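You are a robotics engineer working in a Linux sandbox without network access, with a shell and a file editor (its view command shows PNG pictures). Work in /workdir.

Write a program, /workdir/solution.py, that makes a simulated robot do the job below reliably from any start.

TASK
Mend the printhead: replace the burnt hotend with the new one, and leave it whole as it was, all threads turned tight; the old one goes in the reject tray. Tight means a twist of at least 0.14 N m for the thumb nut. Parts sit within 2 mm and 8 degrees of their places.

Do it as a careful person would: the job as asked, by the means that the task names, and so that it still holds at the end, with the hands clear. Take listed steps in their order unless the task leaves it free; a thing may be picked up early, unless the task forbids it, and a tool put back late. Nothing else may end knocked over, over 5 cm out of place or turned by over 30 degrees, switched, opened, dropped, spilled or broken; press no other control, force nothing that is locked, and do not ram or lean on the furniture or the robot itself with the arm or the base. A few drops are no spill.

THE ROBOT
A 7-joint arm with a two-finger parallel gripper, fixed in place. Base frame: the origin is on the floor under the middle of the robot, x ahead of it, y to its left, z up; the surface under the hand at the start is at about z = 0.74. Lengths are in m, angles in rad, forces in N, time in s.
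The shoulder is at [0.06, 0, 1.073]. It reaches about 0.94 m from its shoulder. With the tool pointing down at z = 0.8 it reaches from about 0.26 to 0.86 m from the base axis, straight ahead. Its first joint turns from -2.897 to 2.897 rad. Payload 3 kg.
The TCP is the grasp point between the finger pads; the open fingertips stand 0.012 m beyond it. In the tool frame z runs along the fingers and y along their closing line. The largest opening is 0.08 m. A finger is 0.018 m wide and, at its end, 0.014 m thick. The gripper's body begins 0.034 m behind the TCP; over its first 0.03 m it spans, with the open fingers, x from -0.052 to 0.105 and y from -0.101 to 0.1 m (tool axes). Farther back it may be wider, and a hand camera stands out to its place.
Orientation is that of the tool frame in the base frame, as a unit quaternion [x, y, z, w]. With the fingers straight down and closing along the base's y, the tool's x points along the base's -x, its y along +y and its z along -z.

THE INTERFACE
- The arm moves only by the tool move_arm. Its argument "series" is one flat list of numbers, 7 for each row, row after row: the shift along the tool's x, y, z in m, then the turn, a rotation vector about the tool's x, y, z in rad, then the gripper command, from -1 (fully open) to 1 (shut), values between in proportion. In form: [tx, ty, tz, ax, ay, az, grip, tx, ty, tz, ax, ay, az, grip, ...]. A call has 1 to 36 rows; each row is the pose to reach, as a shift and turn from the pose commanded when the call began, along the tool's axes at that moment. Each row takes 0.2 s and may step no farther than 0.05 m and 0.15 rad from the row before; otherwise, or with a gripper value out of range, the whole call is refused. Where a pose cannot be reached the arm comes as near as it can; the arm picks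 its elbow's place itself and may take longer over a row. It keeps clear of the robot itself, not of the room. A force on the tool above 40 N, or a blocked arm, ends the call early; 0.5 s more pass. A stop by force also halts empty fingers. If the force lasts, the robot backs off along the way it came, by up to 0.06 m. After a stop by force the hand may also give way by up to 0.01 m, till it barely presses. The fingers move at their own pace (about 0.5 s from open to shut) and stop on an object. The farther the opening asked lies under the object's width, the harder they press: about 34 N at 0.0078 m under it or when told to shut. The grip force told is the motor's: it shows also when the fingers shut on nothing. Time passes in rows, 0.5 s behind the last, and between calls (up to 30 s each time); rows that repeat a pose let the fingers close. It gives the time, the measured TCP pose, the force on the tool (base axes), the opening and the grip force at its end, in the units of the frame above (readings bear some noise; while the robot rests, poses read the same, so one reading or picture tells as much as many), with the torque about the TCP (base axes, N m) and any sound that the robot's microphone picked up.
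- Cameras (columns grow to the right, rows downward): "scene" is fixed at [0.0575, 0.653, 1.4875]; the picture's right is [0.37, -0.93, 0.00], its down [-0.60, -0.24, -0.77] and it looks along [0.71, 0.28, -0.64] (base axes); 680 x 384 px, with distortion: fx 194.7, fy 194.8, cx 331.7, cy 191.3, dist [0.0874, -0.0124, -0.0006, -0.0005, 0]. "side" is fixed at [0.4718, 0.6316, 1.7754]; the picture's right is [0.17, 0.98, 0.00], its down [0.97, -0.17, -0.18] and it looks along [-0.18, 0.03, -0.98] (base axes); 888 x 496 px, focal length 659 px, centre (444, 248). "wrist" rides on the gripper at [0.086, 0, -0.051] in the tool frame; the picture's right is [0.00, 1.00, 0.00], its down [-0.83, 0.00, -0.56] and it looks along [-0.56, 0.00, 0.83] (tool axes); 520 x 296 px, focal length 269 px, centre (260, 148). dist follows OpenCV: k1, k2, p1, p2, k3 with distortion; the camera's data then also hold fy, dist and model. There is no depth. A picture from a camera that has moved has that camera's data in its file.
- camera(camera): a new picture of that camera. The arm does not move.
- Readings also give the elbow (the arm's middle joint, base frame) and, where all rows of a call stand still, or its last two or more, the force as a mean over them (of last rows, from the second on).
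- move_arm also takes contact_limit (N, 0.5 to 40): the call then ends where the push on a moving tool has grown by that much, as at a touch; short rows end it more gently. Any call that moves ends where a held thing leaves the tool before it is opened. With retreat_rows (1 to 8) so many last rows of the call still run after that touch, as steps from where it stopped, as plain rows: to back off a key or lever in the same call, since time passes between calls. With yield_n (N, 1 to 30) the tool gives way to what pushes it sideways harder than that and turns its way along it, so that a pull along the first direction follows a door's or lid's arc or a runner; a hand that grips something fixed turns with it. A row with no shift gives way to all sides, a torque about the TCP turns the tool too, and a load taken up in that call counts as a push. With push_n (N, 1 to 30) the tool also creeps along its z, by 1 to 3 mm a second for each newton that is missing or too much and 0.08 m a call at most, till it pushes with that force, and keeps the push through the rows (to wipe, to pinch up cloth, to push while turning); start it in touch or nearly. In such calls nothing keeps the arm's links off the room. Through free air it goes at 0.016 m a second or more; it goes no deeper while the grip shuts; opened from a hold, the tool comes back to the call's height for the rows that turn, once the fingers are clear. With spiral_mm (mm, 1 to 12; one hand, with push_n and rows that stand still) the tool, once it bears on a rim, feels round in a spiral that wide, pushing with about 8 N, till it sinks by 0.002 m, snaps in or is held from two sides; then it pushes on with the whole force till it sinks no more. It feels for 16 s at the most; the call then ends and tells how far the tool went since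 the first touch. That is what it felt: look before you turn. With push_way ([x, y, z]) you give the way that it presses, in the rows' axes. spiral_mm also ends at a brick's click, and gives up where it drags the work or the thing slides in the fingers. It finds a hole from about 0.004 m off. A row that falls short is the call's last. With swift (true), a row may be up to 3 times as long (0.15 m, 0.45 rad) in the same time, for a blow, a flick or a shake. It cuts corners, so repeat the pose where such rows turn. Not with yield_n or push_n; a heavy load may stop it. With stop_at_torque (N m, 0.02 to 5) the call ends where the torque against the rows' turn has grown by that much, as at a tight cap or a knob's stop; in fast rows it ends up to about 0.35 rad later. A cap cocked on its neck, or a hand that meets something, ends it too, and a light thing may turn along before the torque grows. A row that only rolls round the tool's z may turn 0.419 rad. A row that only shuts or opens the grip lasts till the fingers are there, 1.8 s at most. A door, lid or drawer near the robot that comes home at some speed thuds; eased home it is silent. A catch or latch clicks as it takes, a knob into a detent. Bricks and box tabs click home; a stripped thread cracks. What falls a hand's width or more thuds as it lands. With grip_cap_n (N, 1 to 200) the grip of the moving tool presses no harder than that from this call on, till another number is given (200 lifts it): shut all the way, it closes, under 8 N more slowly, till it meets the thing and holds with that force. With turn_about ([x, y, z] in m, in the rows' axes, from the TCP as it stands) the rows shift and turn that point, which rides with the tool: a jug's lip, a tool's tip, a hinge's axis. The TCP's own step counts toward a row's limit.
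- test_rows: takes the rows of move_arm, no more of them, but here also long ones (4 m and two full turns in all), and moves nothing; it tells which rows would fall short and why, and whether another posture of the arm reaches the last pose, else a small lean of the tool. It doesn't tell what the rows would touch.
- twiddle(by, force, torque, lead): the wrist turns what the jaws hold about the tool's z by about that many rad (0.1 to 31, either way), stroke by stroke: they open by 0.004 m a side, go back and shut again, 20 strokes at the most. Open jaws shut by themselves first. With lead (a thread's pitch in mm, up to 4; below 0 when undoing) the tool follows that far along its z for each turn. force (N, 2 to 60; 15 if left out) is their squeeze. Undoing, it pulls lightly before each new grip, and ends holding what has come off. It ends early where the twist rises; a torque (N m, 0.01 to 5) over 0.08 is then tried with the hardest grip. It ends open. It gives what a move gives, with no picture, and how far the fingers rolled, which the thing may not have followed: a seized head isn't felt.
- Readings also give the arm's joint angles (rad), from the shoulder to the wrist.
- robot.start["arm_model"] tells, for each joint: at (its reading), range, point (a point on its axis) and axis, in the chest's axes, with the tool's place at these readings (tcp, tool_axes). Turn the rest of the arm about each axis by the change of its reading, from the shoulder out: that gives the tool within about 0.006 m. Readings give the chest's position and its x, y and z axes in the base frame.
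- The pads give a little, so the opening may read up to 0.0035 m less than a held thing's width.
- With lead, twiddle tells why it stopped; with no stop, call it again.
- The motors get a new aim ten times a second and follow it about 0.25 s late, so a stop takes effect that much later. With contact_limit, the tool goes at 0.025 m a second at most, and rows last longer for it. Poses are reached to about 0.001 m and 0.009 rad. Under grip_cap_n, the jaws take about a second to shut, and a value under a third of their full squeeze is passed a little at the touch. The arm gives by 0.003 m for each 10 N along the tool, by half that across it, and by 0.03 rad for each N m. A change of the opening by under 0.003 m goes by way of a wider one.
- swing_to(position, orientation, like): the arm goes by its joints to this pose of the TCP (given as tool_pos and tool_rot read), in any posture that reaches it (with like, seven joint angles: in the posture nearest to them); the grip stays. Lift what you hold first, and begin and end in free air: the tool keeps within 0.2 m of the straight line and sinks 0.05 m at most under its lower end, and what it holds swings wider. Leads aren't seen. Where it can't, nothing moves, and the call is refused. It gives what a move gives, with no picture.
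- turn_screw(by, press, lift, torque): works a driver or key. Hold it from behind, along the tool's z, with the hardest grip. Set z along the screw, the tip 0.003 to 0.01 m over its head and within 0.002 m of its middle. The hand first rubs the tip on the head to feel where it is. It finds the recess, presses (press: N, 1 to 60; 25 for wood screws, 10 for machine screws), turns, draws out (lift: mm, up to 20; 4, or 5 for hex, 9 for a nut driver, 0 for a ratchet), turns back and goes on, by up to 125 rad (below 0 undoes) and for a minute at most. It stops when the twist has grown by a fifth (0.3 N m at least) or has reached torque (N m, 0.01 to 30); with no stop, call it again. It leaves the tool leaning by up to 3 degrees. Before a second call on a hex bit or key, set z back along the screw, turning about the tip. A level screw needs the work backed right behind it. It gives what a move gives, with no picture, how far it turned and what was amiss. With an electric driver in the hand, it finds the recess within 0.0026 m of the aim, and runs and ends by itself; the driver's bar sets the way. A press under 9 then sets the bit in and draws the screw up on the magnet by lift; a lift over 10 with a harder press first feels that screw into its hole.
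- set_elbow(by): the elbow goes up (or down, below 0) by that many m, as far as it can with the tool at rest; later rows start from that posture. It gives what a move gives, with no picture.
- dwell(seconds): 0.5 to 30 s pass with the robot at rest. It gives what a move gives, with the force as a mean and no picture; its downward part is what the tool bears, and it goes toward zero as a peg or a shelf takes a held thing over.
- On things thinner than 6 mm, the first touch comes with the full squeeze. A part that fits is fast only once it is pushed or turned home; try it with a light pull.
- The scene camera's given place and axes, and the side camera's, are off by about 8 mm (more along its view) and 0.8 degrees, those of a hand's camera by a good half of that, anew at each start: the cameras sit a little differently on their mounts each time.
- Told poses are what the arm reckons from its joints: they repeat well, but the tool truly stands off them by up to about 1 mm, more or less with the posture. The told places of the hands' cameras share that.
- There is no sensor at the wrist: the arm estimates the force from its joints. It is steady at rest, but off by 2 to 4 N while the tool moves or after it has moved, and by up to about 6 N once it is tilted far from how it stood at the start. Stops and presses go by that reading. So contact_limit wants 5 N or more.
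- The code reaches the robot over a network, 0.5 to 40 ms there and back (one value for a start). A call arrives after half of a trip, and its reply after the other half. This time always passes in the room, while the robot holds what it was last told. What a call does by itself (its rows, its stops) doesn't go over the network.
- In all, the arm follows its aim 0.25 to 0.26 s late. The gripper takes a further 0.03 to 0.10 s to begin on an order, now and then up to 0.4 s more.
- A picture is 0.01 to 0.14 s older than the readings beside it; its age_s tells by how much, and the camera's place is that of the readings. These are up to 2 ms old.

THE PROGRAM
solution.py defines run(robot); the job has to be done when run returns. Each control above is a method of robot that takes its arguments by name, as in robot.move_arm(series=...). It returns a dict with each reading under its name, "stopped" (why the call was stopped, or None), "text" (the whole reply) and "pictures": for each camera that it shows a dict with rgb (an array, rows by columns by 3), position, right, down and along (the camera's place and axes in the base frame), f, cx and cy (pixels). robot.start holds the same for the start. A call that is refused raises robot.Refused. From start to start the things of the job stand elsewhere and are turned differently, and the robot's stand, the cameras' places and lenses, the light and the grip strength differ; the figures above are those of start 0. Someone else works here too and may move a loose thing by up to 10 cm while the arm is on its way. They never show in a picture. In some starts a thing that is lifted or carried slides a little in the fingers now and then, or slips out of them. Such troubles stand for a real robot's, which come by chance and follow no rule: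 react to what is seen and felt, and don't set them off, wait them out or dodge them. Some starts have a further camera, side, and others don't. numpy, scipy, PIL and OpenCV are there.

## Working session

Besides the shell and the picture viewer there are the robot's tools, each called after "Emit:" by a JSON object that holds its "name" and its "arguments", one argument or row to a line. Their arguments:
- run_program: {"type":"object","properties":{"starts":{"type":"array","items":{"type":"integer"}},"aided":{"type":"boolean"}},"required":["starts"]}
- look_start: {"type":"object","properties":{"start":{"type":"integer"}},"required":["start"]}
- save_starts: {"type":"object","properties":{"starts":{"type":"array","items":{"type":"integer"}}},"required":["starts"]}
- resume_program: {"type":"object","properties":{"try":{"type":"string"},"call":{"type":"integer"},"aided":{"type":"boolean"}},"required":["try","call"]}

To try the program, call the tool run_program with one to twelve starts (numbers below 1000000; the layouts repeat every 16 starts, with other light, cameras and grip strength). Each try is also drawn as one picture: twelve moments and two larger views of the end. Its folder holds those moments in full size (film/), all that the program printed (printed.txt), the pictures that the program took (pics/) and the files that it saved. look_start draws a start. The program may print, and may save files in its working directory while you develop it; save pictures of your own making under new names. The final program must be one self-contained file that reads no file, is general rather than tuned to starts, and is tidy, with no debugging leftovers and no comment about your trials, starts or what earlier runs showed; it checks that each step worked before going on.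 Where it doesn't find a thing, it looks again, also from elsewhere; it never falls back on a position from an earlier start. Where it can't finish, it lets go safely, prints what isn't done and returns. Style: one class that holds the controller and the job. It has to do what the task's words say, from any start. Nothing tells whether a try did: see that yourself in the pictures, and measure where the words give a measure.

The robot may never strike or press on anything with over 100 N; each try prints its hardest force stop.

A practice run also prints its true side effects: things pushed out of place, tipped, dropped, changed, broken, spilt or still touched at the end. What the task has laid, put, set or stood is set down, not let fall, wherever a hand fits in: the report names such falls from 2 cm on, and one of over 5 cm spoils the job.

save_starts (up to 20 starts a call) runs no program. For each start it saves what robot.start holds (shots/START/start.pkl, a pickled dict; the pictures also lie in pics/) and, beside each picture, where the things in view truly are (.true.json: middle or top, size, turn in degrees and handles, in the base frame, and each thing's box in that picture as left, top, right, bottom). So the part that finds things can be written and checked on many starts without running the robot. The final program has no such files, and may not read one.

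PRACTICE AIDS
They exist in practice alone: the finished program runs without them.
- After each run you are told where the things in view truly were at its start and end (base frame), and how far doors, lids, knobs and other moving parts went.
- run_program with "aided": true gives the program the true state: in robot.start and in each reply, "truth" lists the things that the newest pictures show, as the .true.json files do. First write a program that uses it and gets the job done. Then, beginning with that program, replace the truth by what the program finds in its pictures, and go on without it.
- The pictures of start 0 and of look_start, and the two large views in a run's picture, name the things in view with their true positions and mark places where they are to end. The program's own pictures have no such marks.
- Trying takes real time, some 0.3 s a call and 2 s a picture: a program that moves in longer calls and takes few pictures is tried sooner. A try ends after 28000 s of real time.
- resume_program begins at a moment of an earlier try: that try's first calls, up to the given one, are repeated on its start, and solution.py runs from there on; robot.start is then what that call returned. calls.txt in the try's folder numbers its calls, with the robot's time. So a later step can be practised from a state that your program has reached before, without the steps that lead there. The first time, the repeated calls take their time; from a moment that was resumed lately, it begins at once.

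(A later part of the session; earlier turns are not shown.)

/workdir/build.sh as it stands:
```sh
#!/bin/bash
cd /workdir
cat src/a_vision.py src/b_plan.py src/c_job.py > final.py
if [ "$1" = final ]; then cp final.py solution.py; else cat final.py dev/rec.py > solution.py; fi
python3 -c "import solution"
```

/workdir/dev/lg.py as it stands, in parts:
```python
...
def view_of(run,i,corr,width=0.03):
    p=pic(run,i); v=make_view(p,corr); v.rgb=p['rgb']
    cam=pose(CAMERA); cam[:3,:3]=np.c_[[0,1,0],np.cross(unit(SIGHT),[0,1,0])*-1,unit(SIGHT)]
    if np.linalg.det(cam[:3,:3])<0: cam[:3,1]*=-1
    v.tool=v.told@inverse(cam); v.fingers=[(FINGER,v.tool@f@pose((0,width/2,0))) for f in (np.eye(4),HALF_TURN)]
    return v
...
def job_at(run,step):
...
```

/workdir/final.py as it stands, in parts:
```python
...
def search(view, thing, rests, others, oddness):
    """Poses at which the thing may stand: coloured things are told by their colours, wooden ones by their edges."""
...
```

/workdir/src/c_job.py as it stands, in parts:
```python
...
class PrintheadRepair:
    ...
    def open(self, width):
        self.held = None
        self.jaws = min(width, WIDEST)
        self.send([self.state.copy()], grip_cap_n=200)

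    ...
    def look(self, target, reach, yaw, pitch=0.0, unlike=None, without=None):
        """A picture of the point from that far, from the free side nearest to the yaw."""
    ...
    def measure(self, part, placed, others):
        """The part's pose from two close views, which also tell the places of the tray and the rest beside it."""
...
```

```bash
cd /workdir && cat dev/rec.py dev/lg.py dev/lost.py dev/ed.py dev/res.py dev/m.py
```

```text
# ======== development recorder (not part of the final program) ========
import pickle as _pickle, traceback as _tb, time as _time, zlib as _zlib
_out=[None]
def _p(*a):
    if _out[0] is None: _out[0]=open('trace.txt','w')
    print(*a,file=_out[0],flush=True)
def _f(v):
    if isinstance(v,np.ndarray) and v.shape==(4,4):
        H=_job[0].head if _job[0] is not None and _job[0].head is not None else np.eye(4); L=inverse(H)@v
        if L[2,2]<-0.6: return 'tool(%s yaw %.1f lean %.1f)'%((L[:3,3]*1000).round(1).tolist(),np.degrees(heading(L@DOWN)),np.degrees(lean_of(L)))
        return 'pose(%s zxy %s)'%((L[:3,3]*1000).round(1).tolist(),Rotation.from_matrix(L[:3,:3]).as_euler('ZXY',degrees=True).round(1).tolist())
    if isinstance(v,Record):
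        if hasattr(v,'name'): return v.name
        if hasattr(v,'tool'): return 'G(%s w%.1f c%.2f %s)'%(_f(v.tool),getattr(v,'width',0)*1000,v.cost,getattr(v,'usual',''))
        return '.'
    if isinstance(v,(float,np.floating)): return '%.4g'%v
    if isinstance(v,tuple): return '('+', '.join(map(_f,v))+')'
    if isinstance(v,np.ndarray) and v.size<10: return str(v.round(4).tolist())
    if isinstance(v,(list,np.ndarray)): return '[%d]'%len(v)
    return str(v)[:40]
_job=[None]; _depth=[0]; _n=[0,0]
def _wrap(fn,name,pre,args=True):
    def w(*a,**k):
        s=', '.join(_f(x) for x in a if x is not _job[0]) if args else ''
        if pre: _p('  '*_depth[0]+f'> {name}({s}) call {_n[0]}')
        if name in('locate','pick','set_down'): _states[f"{_drop['step']} /{name} @{_n[0]}"]=(_n[0],_pickle.dumps((_drop['step'],_snap(_job[0])))); _pickle.dump(_states,open('states.pkl','wb'))
        _depth[0]+=1
        try: r=fn(*a,**k)
        except Exception as e:
            if getattr(e,'_told',0)==0: _p('  '*(_depth[0]-1)+f'! {name}: {e}'+('' if isinstance(e,RuntimeError) else _tb.format_exc()))
            e._told=1; raise
        finally: _depth[0]-=1
        if not pre or r is not None:
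            extra=''
            if name in('feel','aim'):
                e=inverse(_job[0].head)[:3,:3]@(_job[0].measured()-a[1])[:3,3]*1000
                extra=f' err {e.round(2).tolist()} {np.degrees(angle_between(_job[0].measured(),a[1])):.2f} F {_job[0].reading["contact_force"]}'
            if name=='inspect':
                L=_job[0].grasp.in_hand; extra=f' in_hand {(L[:3,3]*1000).round(2).tolist()} {(Rotation.from_matrix(L[:3,:3]@DOWN[:3,:3]).as_euler("xyz",degrees=True)).round(1).tolist()}'
            _p('  '*_depth[0]+f'{name}({s if not pre else ""}) = {_f(r)}{extra}'+(f' pic {_n[1]-1}' if name in('look','inspect','confirm') else ''))
        return r
    return w
def _trace():
    for n in 'survey take_off discard fit fetch pick take_hold set_down insert press_home unscrew tighten locate measure touch_top calibrate find_tray nut_rise find_head withdraw check_tray review make_room'.split():
        if hasattr(PrintheadRepair,n): setattr(PrintheadRepair,n,_wrap(getattr(PrintheadRepair,n),n,True))
    for n in 'feel aim shut look plan_grasp plan_placing confirm inspect stroke_range lies_in_tray resists'.split():
        if hasattr(PrintheadRepair,n): setattr(PrintheadRepair,n,_wrap(getattr(PrintheadRepair,n),n,False))
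    g=globals(); r0=g['refine']; g['agreement']=_wrap(g['agreement'],'agreement',False,False); rec=g['recognise']; bf=g['best_fit']; rt=_wrap(r0,'refine',False,False)
    def quiet(fn):
        def w(*a,**k):
            old=g['refine'],g['best_fit']; g['refine'],g['best_fit']=r0,bf
            try: return fn(*a,**k)
            finally: g['refine'],g['best_fit']=old
        return w
    for m in ('inspect','nut_rise'): setattr(PrintheadRepair,m,quiet(getattr(PrintheadRepair,m)))
    g['recognise']=_wrap(quiet(rec),'recognise',False); g['recognise_near']=_wrap(quiet(g['recognise_near']),'recognise_near',False,False); g['best_fit']=_wrap(quiet(bf),'best_fit',False,False); g['refine']=rt
class _Limit(BaseException): pass
class _Rec:
    def __init__(s,r): s._r=r; s.Refused=r.Refused; s.start=r.start; s.log=[]
    def __getattr__(s,n):
        def f(**k):
            if _job[0].reading.get('time',0)-s.start.get('time',0)>_LIMIT: raise _Limit('dev time limit')
            if n=='move_arm' and _drop['arm']:
                _drop['arm']=False; R=np.reshape(k['series'],(-1,7)); c=int(_drop['rng'].integers(1,max(2,len(R)-2))); R=np.r_[R,R[-1:],R[-1:],R[-1:],R[-1:]][:c+5].copy()
                R[c:c+2,6]=1-2*min(0.08,_job[0].reading['width']+0.012)/0.08; _p('INJECTED DROP',_job[0].held.name,'row',c,'of',len(k['series'])//7); print('(injected drop of',_job[0].held.name,')')
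                o=s._r.move_arm(series=R.ravel().tolist(),grip_cap_n=200); _n[0]+=1
                return {**o,'stopped':'the held thing left the tool'}
            try: o=getattr(s._r,n)(**k)
            except s.Refused as e: _p('REFUSED',n,e); raise
            s.log.append((n,k,{a:b for a,b in o.items() if a!='pictures'})); _n[0]+=1; _n[1]+=n=='camera'
            known=('time','tool_pos','tool_rot','contact_force','moment','width','gripper_force','joint','elbow','chest','stops so','mean force')
            x=[l for l in o['text'].split('\n') if l and not l.startswith(known) and "row's line" not in l]
            if x and n!='camera': _p('  '*_depth[0]+f'# {n} call {_n[0]} t {o.get("time")} w {o.get("width")} {x}')
            return o
        return f
_RESUME=None
_DROP=None
_LIMIT=2000
_drop=dict(arm=False,done=set(),step='',rng=None)
def _drops():
    t0=PrintheadRepair.travel
    def travel(j,target):
        d=_drop
        if d['rng'] is None: d['rng']=np.random.default_rng(int(abs(j.robot.start['pictures']['wrist']['rgb'].sum()) if 'wrist' in j.robot.start.get('pictures',{}) else 1)+_DROP.get('seed',0))
        if j.held is not None and d['step'] not in d['done'] and any(w in d['step'] for w in _DROP['steps']):
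            d['done'].add(d['step']); d['arm']=d['rng'].random()<_DROP['p']
        try: return t0(j,target)
        finally: d['arm']=False
    PrintheadRepair.travel=travel
_states={}
def _snap(j):
    return dict(head=j.head,correction=j.correction,bench=_zlib.compress((j.bench*500).round().astype(np.uint8).tobytes()),jaws=j.jaws,
        parts=[(p.placed,p.seated,p.sure) for p in j.parts],tray=j.tray.placed,board=j.board.placed,
        held=None if j.held is None else [p is j.held for p in j.parts].index(True),grasp=j.grasp,failed=j.failed_grasps,blocked=j.blocked_spots)
def _load(j,s):
    j.head,j.correction,j.jaws,j.grasp,j.failed_grasps=s['head'],s['correction'],s['jaws'],s['grasp'],s['failed']
    j.blocked_spots=s.get('blocked',[])
    j.bench=np.frombuffer(_zlib.decompress(s['bench']),np.uint8).reshape(j.bench.shape).astype(np.float32)/500
    for p,v in zip(j.parts,s['parts']): p.placed,p.seated,p.sure=v
    j.tray.placed,j.board.placed=s['tray'],s['board']; j.held=None if s['held'] is None else j.parts[s['held']]
def _hook():
    a0=PrintheadRepair.attempt; skip=[_RESUME]
    def attempt(j,name,step,*arguments):
        if skip[0] is not None:
            import base64
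            n,s=_pickle.loads(base64.b64decode(skip[0]))
            if n!=name: return True
            _load(j,s); skip[0]=None
        _states[name+f' @{_n[0]}']=(_n[0],_pickle.dumps((name,_snap(j)))); _pickle.dump(_states,open('states.pkl','wb'))
        _drop['step']=name; _p(f'==== {name} call {_n[0]} t {j.reading.get("time")}')
        return a0(j,name,step,*arguments)
    PrintheadRepair.attempt=attempt
def run(robot):
    _trace(); _hook(); _DROP and _drops(); r=_Rec(robot); _job[0]=PrintheadRepair(r)
    try: _job[0].run()
    except _Limit: print('DEV TIME LIMIT')
    finally:
        _p('end time',_job[0].reading.get('time'),'head',_job[0].head[:3,3] if _job[0].head is not None else None,'corr',(_job[0].correction[:3,3]*1000).round(1))

"""Views of a recorded run, from its pics folder."""
import sys,glob,json,cv2,numpy as np
sys.path.insert(0,'/workdir')
from final import *
from mont import mont
def files(run):
    fs=[f for f in glob.glob('/workdir/runs/'+run+'/pics/*.png') if '/000_' not in f]
    return sorted(fs,key=lambda f:int(f.split('/')[-1].split('_')[0]))
def pic(run,i):
    f=files(run)[i]; d=json.load(open(f[:-4]+'.json')); d['rgb']=cv2.imread(f)[:,:,::-1].copy(); return d
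def overlay(view,items,sc=2,crop=None,rgb=None,others=()):
    im=np.clip(view.image if rgb is None else rgb,0,255).astype(np.uint8)[:,:,::-1]
    x0,y0,x1,y1=crop or (0,0,im.shape[1],im.shape[0])
    im=cv2.resize(im[y0:y1,x0:x1],None,fx=sc,fy=sc,interpolation=cv2.INTER_CUBIC)
    for k,(m,p) in enumerate(items):
        _,px,_=visible_edges(view,m,p,[*others,*[it for j,it in enumerate(items) if j!=k]])
        for q in (px-(x0,y0)+0.5)*sc-0.5: cv2.circle(im,(int(round(q[0])),int(round(q[1]))),1 if sc>3 else 0,[(0,255,0),(255,255,0),(0,255,255),(255,0,255)][k%4],-1)
    return im
def calibrated(run):
    """A job with head and correction, from the survey's pictures."""
    import os,pickle
    J=PrintheadRepair(Record(start=dict(tool_pos=[.4,0,1],tool_rot=[0,1,0,0])))
    for p in J.parts: p.seated=p.sure=p is not J.new
    c=f'/tmp/cal_{run}.pkl'
    if not os.path.exists(c):
        whole=Record(model=J.assembly(),colour=TEAL); vs=[view_of(run,i,np.eye(4)) for i in (1,6,7,8,9)]
        _,placed=recognise(vs[0],whole,rests_of(whole.model,[np.eye(4)],[BENCH],36))
        placed,_=best_fit(vs[0],whole.model,[placed,placed@HALF_TURN@pose((0,1.5*MM,0))],(5,5,5,.1,.1,4),play=3)
        J.place_head(pose((*placed[:2,3],0.7394),(0,0,heading(placed)))); J.calibrate(vs); J.calibrate(vs)
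        pickle.dump((J.head,J.correction),open(c,'wb'))
    h,J.correction=pickle.load(open(c,'rb')); J.place_head(h); return J
def view_of(run,i,corr,width=0.03):
    p=pic(run,i); v=make_view(p,corr); v.rgb=p['rgb']
    cam=pose(CAMERA); cam[:3,:3]=np.c_[[0,1,0],np.cross(unit(SIGHT),[0,1,0])*-1,unit(SIGHT)]
    if np.linalg.det(cam[:3,:3])<0: cam[:3,1]*=-1
    v.tool=v.told@inverse(cam); v.fingers=[(FINGER,v.tool@f@pose((0,width/2,0))) for f in (np.eye(4),HALF_TURN)]
    return v
def fmt(J,T):
    L=inverse(J.head)@T; return '%s %s'%((L[:3,3]*1000).round(1).tolist(),Rotation.from_matrix(L[:3,:3]).as_euler('ZXY',degrees=True).round(1).tolist())
def job_at(run,step):
    import pickle,zlib
    st=pickle.load(open(f'/workdir/runs/{run}/states.pkl','rb')); name=[n for n in st if step in n][0]; _,s=pickle.loads(st[name][1])
    j=PrintheadRepair(Record(start=dict(tool_pos=[.4,0,1],tool_rot=[0,1,0,0])))
    j.head,j.correction,j.jaws,j.grasp,j.failed_grasps=s['head'],s['correction'],s['jaws'],s['grasp'],s['failed']
    j.bench=np.frombuffer(zlib.decompress(s['bench']),np.uint8).reshape(j.bench.shape).astype(np.float32)/500
    for p,v in zip(j.parts,s['parts']): p.placed,p.seated,p.sure=v
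    j.tray.placed,j.board.placed=s['tray'],s['board']; j.held=None if s['held'] is None else j.parts[s['held']]
    return j
"""first pictures after each loss"""
import sys,re,glob
from dev.lg import *
ims=[]
for run,key in [a.split(':') for a in sys.argv[1:]]:
    T=open(f'runs/{run}/trace.txt').read().split('\n'); i=[k for k,l in enumerate(T) if key in l and '!' in l][0]
    j=max(k for k in range(i) if '> locate' in T[k]); ps=[int(l.split('pic ')[1]) for l in T[j:i] if 'look(' in l][:3]; print(run,ps)
    for p in ps:
        im=cv2.imread(files(run)[p]); cv2.putText(im,f'{run[-2:]}:{p}',(3,18),0,.6,(0,255,255),2); ims.append(im)
while len(ims)%3: ims.append(ims[-1]*0)
cv2.imwrite('pics/a.png',np.vstack([np.hstack(ims[k:k+3]) for k in range(0,len(ims),3)]))
A,B,C='/workdir/src/a_vision.py','/workdir/src/b_plan.py','/workdir/src/c_job.py'
def sub(path,pairs):
    s=open(path).read()
    for a,b in pairs:
        assert s.count(a)==1,(s.count(a),a[:70])
        s=s.replace(a,b)
    open(path,'w').write(s)
def between(path,start,end):
    s=open(path).read(); i=s.index(start); j=s.index(end,i) if end else len(s); return s[i:j]
"""python3 dev/res.py RUNDIR "step name" -> writes solution.py that resumes there; prints call number"""
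import sys,pickle,base64,glob,os
d=glob.glob('/workdir/runs/'+sys.argv[1]+'*')[0]
st=pickle.load(open(d+'/states.pkl','rb'))
name=[n for n in st if sys.argv[2] in n][0]
os.system('/workdir/build.sh')
s=open('/workdir/solution.py').read().replace('_RESUME=None','_RESUME=%r'%base64.b64encode(st[name][1]))
s=s.replace('_LIMIT=2000','_LIMIT='+(sys.argv[3] if len(sys.argv)>3 else '400'))
open('/workdir/solution.py','w').write(s)
print(os.path.basename(d),name,'call',st[name][0])
import sys,cv2,glob
sys.path.insert(0,'/workdir')
from mont import mont
d='/workdir/runs/'+sys.argv[1]; idx=eval(sys.argv[2]); sc=float(sys.argv[3]); cols=int(sys.argv[4])
crop=eval(sys.argv[5]) if len(sys.argv)>5 else None
fs=sorted(f for f in glob.glob(d+'/pics/*.png') if '/000_' not in f)
fs.sort(key=lambda f:int(f.split('/')[-1].split('_')[0]))
ims=[]
for i in idx:
    im=cv2.imread(fs[i])
    if crop: im=im[crop[1]:crop[3],crop[0]:crop[2]]
    im=cv2.resize(im,None,fx=sc,fy=sc,interpolation=cv2.INTER_CUBIC)
    cv2.putText(im,str(i),(5,20),0,0.6,(0,255,255),2); ims.append(im)
mont(ims,cols)
```

```bash
cd /workdir && ./build.sh && python3 -m dev.lost 025_start34:sight 025_start41:sight 025_start45:sight 025_start44:sight 025_start39:sight 025_start46:sight
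```

```text
025_start34 [63, 64, 65]
025_start41 [27, 28, 29]
025_start45 [22, 23, 24]
025_start44 [59, 60, 61]
025_start39 [35, 36, 37]
025_start46 [128, 129, 130]
```

View /workdir/pics/a.png

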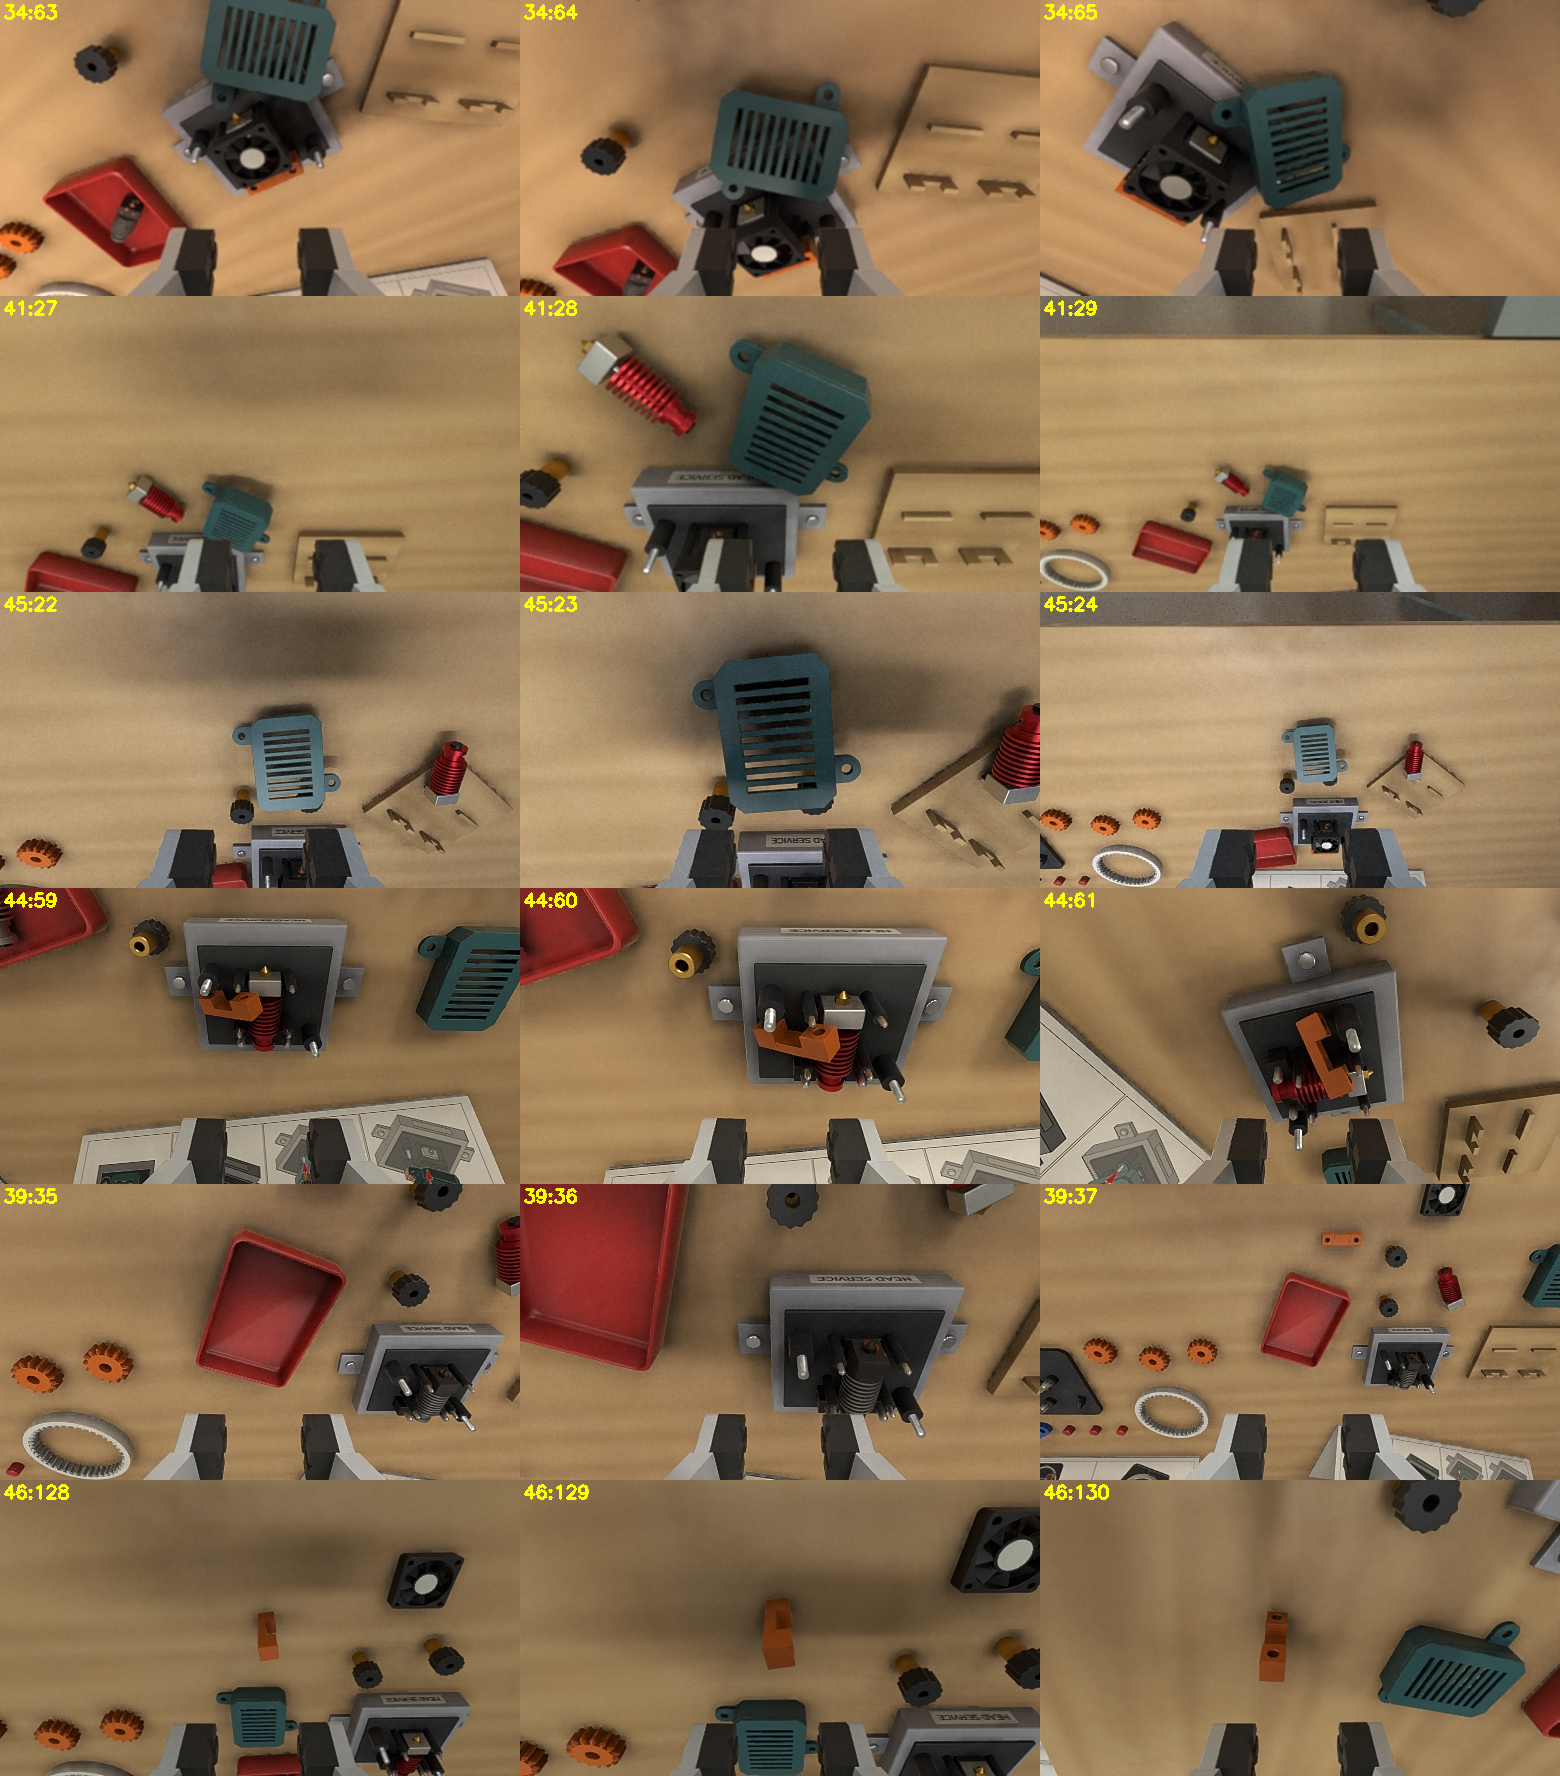

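```bash
cd /workdir && for s in 39 44 45 34; do echo "== $s"; grep -n -A16 "INJECTED" runs/025_start$s/trace.txt | tail -17 | cut -c1-170; done; grep -c . runs/025_start42/trace.txt; grep -n "INJECTED\|! " runs/025_start42/trace.txt | cut -c1-120
```

```text
== 39
210:INJECTED DROP burnt hotend row 6 of 14
211-  ! set_down: the burnt hotend slipped out of the fingers
212-> discard(burnt hotend) call 243
213-  > find_tray() call 243
214-    look([0.6679, -0.138, 0.7506], 0.3, 0.002418) = . pic 33
215-    recognise(., reject tray, [18], [8], <function PrintheadRepair.oddness.<local) = (1.667, pose([148.2, -65.2, -0.5] zxy [-109.9, -0.3, 0.8]))
216-    look([0.6688, -0.138, 0.8158], 0.2, 0.002418) = . pic 34
217-      best_fit() = (pose([151.2, -68.0, 76.4] zxy [32.7, 0.3, 0.2]), 0.1669)
218-    confirm(burnt hotend, .) = False pic 34
219-    > locate(burnt hotend) call 248
220-      look([0.668, -0.1385, 0.7694], 0.2, 0.002418) = . pic 35
221-        recognise(., burnt hotend, [288], [9], <function PrintheadRepair.oddness.<local) = (0.5776, pose([44.4, -17.0, 12.6] zxy [6.8, 0.1, 119.9]))
222-      recognise_near() = pose([44.4, -17.0, 12.6] zxy [6.8, 0.1, 119.9])
223-      > measure(burnt hotend, pose([44.4, -17.0, 12.6] zxy [6.8, 0.1, 119.9]), [9]) call 250
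224-        look([0.7151, -0.0347, 0.752], 0.16, 0.002418) = . pic 36
225-          recognise(., burnt hotend, [144], [9], <function PrintheadRepair.oddness.<local) = (0, None)
226-        recognise_near() = None
== 44
381:INJECTED DROP clamp row 8 of 13
382-  ! insert: the clamp slipped out of the fingers
383-> fit(clamp) call 352
384-  > fetch(clamp) call 352
385-    > locate(clamp) call 352
386-      look([0.4199, 0.5754, 0.7694], 0.2, 0.7852) = . pic 59
387-        recognise(., clamp, [480], [9], <function PrintheadRepair.oddness.<local) = (1.163, pose([27.6, 2.2, 15.2] zxy [176.4, -0.2, -0.0]))
388-      recognise_near() = pose([27.6, 2.2, 15.2] zxy [176.4, -0.2, -0.0])
389-      > measure(clamp, pose([27.6, 2.2, 15.2] zxy [176.4, -0.2, -0.0]), [9]) call 355
390-        look([0.426, 0.5425, 0.7611], 0.16, 0.7852) = . pic 60
391-          recognise(., clamp, [96], [9], <function PrintheadRepair.oddness.<local) = (1.166, pose([18.5, 2.7, 21.0] zxy [-75.1, 89.9, -122.3]))
392-        recognise_near() = pose([18.5, 2.7, 21.0] zxy [-75.1, 89.9, -122.3])
393-        look([0.426, 0.5425, 0.7611], 0.16, 0.7852) = . pic 61
394-          recognise(., clamp, [96], [9], <function PrintheadRepair.oddness.<local) = (1.255, pose([15.0, -9.7, 21.1] zxy [119.0, 90.0, 66.5]))
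395-        recognise_near() = pose([15.0, -9.7, 21.1] zxy [119.0, 90.0, 66.5])
396-        refine() = (pose([20.7, -9.1, 35.4] zxy [56.6, 86.6, 104.2]), 0.3436)
397-        refine() = (tool([22.0, -2.0, 40.7] yaw -21.3 lean 7.6), 0.3215)
== 45
137:INJECTED DROP cowl row 8 of 14
138-  ! set_down: the cowl slipped out of the fingers
139-> take_off(cowl) call 188
140-  > locate(cowl) call 188
141-    look([0.3362, 0.3597, 0.7694], 0.2, 0.7786) = . pic 22
142-      recognise(., cowl, [48], [9], <function PrintheadRepair.oddness.<local) = (0.8215, pose([20.9, -151.6, 1.6] zxy [-178.7, 0.6, -1.2]))
143-    recognise_near() = pose([20.9, -151.6, 1.6] zxy [-178.7, 0.6, -1.2])
144-    > measure(cowl, pose([20.9, -151.6, 1.6] zxy [-178.7, 0.6, -1.2]), [9]) call 191
145-      look([0.3474, 0.4037, 0.7505], 0.16, 0.7786) = . pic 23
146-        recognise(., cowl, [48], [9], <function PrintheadRepair.oddness.<local) = (0, None)
147-      recognise_near() = None
148-    look([0.3362, 0.3597, 0.7694], 0.34, 0.7786) = . pic 24
149-    recognise(., cowl, [48], [9], <function PrintheadRepair.oddness.<local) = (1.028, pose([22.0, -152.8, 0.4] zxy [-178.1, 0.8, -0.9]))
150-    > measure(cowl, pose([22.0, -152.8, 0.4] zxy [-178.1, 0.8, -0.9]), [9]) call 195
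151-      look([0.3474, 0.4022, 0.7493], 0.16, 0.7786) = . pic 25
152-        recognise(., cowl, [48], [9], <function PrintheadRepair.oddness.<local) = (0, None)
153-      recognise_near() = None
== 34
375:INJECTED DROP cowl row 8 of 13
376-  ! insert: the cowl slipped out of the fingers
377-> fit(cowl) call 436
378-  > fetch(cowl) call 436
379-    > locate(cowl) call 436
380-      look([0.4762, 0.6315, 0.7695], 0.2, 0.7843) = . pic 63
381-        recognise(., cowl, [240], [9], <function PrintheadRepair.oddness.<local) = (1.356, pose([-39.3, -55.3, 14.6] zxy [47.9, 1.1, -1.3]))
382-      recognise_near() = pose([-39.3, -55.3, 14.6] zxy [47.9, 1.1, -1.3])
383-      > measure(cowl, pose([-39.3, -55.3, 14.6] zxy [47.9, 1.1, -1.3]), [9]) call 439
384-        look([0.409, 0.6196, 0.7636], 0.16, 0.2607) = . pic 64
385-          recognise(., cowl, [48], [9], <function PrintheadRepair.oddness.<local) = (1.259, pose([-36.9, -53.3, 14.8] zxy [48.1, 1.3, 0.3]))
386-        recognise_near() = pose([-36.9, -53.3, 14.8] zxy [48.1, 1.3, 0.3])
387-        look([0.409, 0.6196, 0.7636], 0.16, 0.2607) = . pic 65
388-          recognise(., cowl, [48], [9], <function PrintheadRepair.oddness.<local) = (1.095, pose([-38.3, -51.9, 14.8] zxy [61.0, 0.0, -0.1]))
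389-        recognise_near() = pose([-38.3, -51.9, 14.8] zxy [61.0, 0.0, -0.1])
390-        refine() = (pose([-38.0, -53.8, 17.1] zxy [48.7, 3.4, 1.7]), 0.386)
391-        refine() = (tool([-36.4, -54.2, 36.0] yaw -130.7 lean 5.7), 0.2688)
903
137:INJECTED DROP cowl row 10 of 14
138:  ! set_down: the cowl slipped out of the fingers
286:INJECTED DROP clamp row 6 of 14
287:  ! insert: the clamp slipped out of the fingers
387:INJECTED DROP fan row 9 of 14
388:  ! insert: the fan slipped out of the fingers
487:INJECTED DROP cowl row 8 of 14
488:  ! insert: the cowl slipped out of the fingers
617:    ! locate: the cowl is not in sight
721:  ! insert: the cowl does not go into its place
784:INJECTED DROP rear thumb nut row 2 of 14
785:  ! insert: the rear thumb nut slipped out of the fingers
```

```bash
cd /workdir && cat > dev/ds.py <<'EOF'
"""Dataset of measure() calls from recorded runs."""
import re,glob,pickle,os
from dev.lg import *
def parse(s):
    m=re.search(r'pose\(\[(.*?)\] zxy \[(.*?)\]\)',s)
    if not m: return None
    T=np.eye(4); T[:3,3]=np.array(eval(m.group(1)))/1000; T[:3,:3]=Rotation.from_euler('ZXY',eval(m.group(2)),degrees=True).as_matrix(); return T
def cases(pattern):
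    out=[]
    for d in sorted(glob.glob('/workdir/runs/'+pattern)):
        run=os.path.basename(d)
        if not os.path.exists(d+'/trace.txt'): continue
        T=open(d+'/trace.txt').read().split('\n'); loc=None
        for k,l in enumerate(T):
            m=re.search(r'> locate\((.*?)\) call (\d+)',l)
            if m: loc=m.group(2); first=None; n=0
            if loc and first is None and 'look(' in l and ' pic ' in l: first=int(l.split('pic ')[1])
            m=re.search(r'> measure\((.*?), (pose|tool)',l)
            if m and loc:
                ind=len(l)-len(l.lstrip()); ps=[]; res=None; mid=None
                for x in T[k+1:]:
                    if len(x)-len(x.lstrip())<=ind:
                        if x.strip().startswith('measure()'): res=x.split('= ')[1]
                        break
                    if 'look(' in x and ' pic ' in x: ps.append(int(x.split('pic ')[1])); mid=np.array(eval(re.search(r'look\((\[.*?\])',x).group(1)))
                if ps: out.append(Record(run=run,loc=loc,name=m.group(1),pics=[ps[0]-1]+ps,res=res,mid=mid,nth=n)); n+=1
    return out
def load(c):
    J=job_at(c.run,f'/locate @{c.loc}'); part=[p for p in J.parts if p.name==c.name][0]; part.sure=False
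    return J,part,[view_of(c.run,i,J.correction,max(J.jaws,0.03)) for i in c.pics]
if __name__=='__main__':
    for k,c in enumerate(cases(sys.argv[1])):
        if c.nth<2: print(k,c.run[-2:],c.loc,c.name,c.pics,c.res)
EOF
python3 -m dev.ds "025*" | cut -c1-110 | awk '{ if ($0 ~ /None/ || NR%4==0) print }' | head -90
```

```text
3 33 97 front thumb nut [15, 16] None
7 33 289 new hotend [46, 47, 48] tool([-120.9, -75.3, 11.0] yaw 100.7 lean 9.7)
11 34 24 new hotend [10, 11, 12] pose([-116.0, 74.3, 10.7] zxy [56.5, 0.7, -10.5])
13 34 436 cowl [63, 64, 65] None
14 34 436 cowl [66, 67] None
22 34 481 cowl [85, 86, 87] None
23 34 481 cowl [88, 89] None
32 34 529 cowl [109, 110, 111] None
33 34 529 cowl [112, 113] None
41 34 573 cowl [131, 132, 133] None
42 34 573 cowl [134, 135, 136] None
50 34 617 cowl [153, 154, 155] None
51 34 617 cowl [156, 157] None
59 34 663 cowl [176, 177, 178] None
60 34 663 cowl [179, 180] None
69 34 713 cowl [201, 202, 203] None
70 34 713 cowl [204, 205] None
79 35 24 new hotend [10, 11, 12] tool([-244.0, 6.1, 10.7] yaw 40.2 lean 16.5)
83 38 24 new hotend [10, 11, 12] pose([-138.3, -106.4, 11.1] zxy [-94.2, 0.8, 0.9])
84 38 169 rear thumb nut [19, 20] None
87 38 231 clamp [32, 33, 34] pose([21.5, 89.9, 1.4] zxy [-170.1, -2.3, -0.1])
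91 38 310 clamp [53, 54, 55] pose([21.5, 90.0, 1.0] zxy [-170.6, -2.3, 0.4])
95 39 24 new hotend [10, 11, 12] pose([-34.9, -114.3, 11.0] zxy [-150.5, 0.7, -0.5])
97 39 248 burnt hotend [35, 36] None
98 39 248 burnt hotend [43, 44] None
99 39 278 burnt hotend [54, 55] None
100 39 332 burnt hotend [77, 78] None
101 39 332 burnt hotend [84, 85] None
103 39 364 burnt hotend [97, 98] None
104 39 392 burnt hotend [111, 112] None
105 39 392 burnt hotend [115, 116] None
106 39 422 burnt hotend [122, 123, 124] None
107 39 422 burnt hotend [131, 132] None
108 41 24 new hotend [10, 11, 12] tool([30.3, -112.7, 11.4] yaw 41.7 lean 2.1)
110 41 208 cowl [27, 28] None
111 41 208 cowl [30, 31] None
117 41 251 cowl [48, 49] None
118 41 251 cowl [50, 51] None
125 41 295 cowl [70, 71] None
126 41 295 cowl [72, 73] None
133 41 339 cowl [92, 93] None
134 41 339 cowl [94, 95, 96] None
142 42 334 clamp [48, 49, 50] pose([-101.3, -1.6, -0.3] zxy [-179.0, -1.2, -0.7])
146 42 492 cowl [78, 79, 80] None
147 42 492 cowl [81, 82] None
157 42 557 cowl [111, 112, 113] None
158 42 557 cowl [114, 115, 116] None
161 42 659 cowl [135, 136, 137] pose([45.8, -187.2, -0.4] zxy [179.7, -0.0, -0.1])
165 44 186 cowl [23, 24, 25] None
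169 44 304 new hotend [50, 51, 52] tool([-14.4, -189.2, 11.5] yaw 0.5 lean 1.4)
170 44 352 clamp [59, 60, 61] None
171 44 352 clamp [67, 68] None
175 44 387 clamp [82, 83] None
176 44 387 clamp [84, 85] None
179 44 417 clamp [97, 98] None
180 44 417 clamp [100, 101] None
182 44 445 clamp [112, 113] None
183 44 445 clamp [114, 115] None
185 44 473 clamp [119, 120] None
186 44 473 clamp [126, 127] None
190 44 505 clamp [141, 142] None
191 44 505 clamp [143, 144] None
194 44 535 clamp [150, 151, 152] None
195 44 535 clamp [158, 159] None
199 45 188 cowl [22, 23] None
200 45 188 cowl [24, 25] None
207 45 231 cowl [43, 44] None
208 45 231 cowl [45, 46] None
215 45 277 cowl [66, 67] None
216 45 277 cowl [68, 69] None
223 45 321 cowl [88, 89] None
224 45 321 cowl [90, 91] None
231 45 365 cowl [110, 111] None
232 45 365 cowl [112, 113] None
239 45 409 cowl [132, 133] None
240 45 409 cowl [134, 135] None
247 45 455 cowl [155, 156] None
248 45 455 cowl [157, 158] None
257 46 252 burnt hotend [35, 36, 37] tool([115.5, 103.2, 14.9] yaw 0.1 lean 8.5)
261 46 387 clamp [62, 63, 64] tool([192.1, -129.0, 13.4] yaw -154.0 lean 1.3)
265 46 494 clamp [86, 87, 88] tool([164.8, -138.6, 13.0] yaw 4.8 lean 1.3)
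269 46 608 clamp [110, 111, 112] tool([170.1, -147.6, 13.7] yaw -9.6 lean 1.2)
272 46 683 clamp [128, 129, 130] None
273 46 683 clamp [131, 132, 133] None
281 46 736 clamp [154, 155] None
282 46 736 clamp [156, 157, 158] None
290 46 788 clamp [180, 181, 182] None
291 46 788 clamp [183, 184, 185] None
298 46 835 clamp [203, 204] None
299 46 835 clamp [205, 206, 207] None
```

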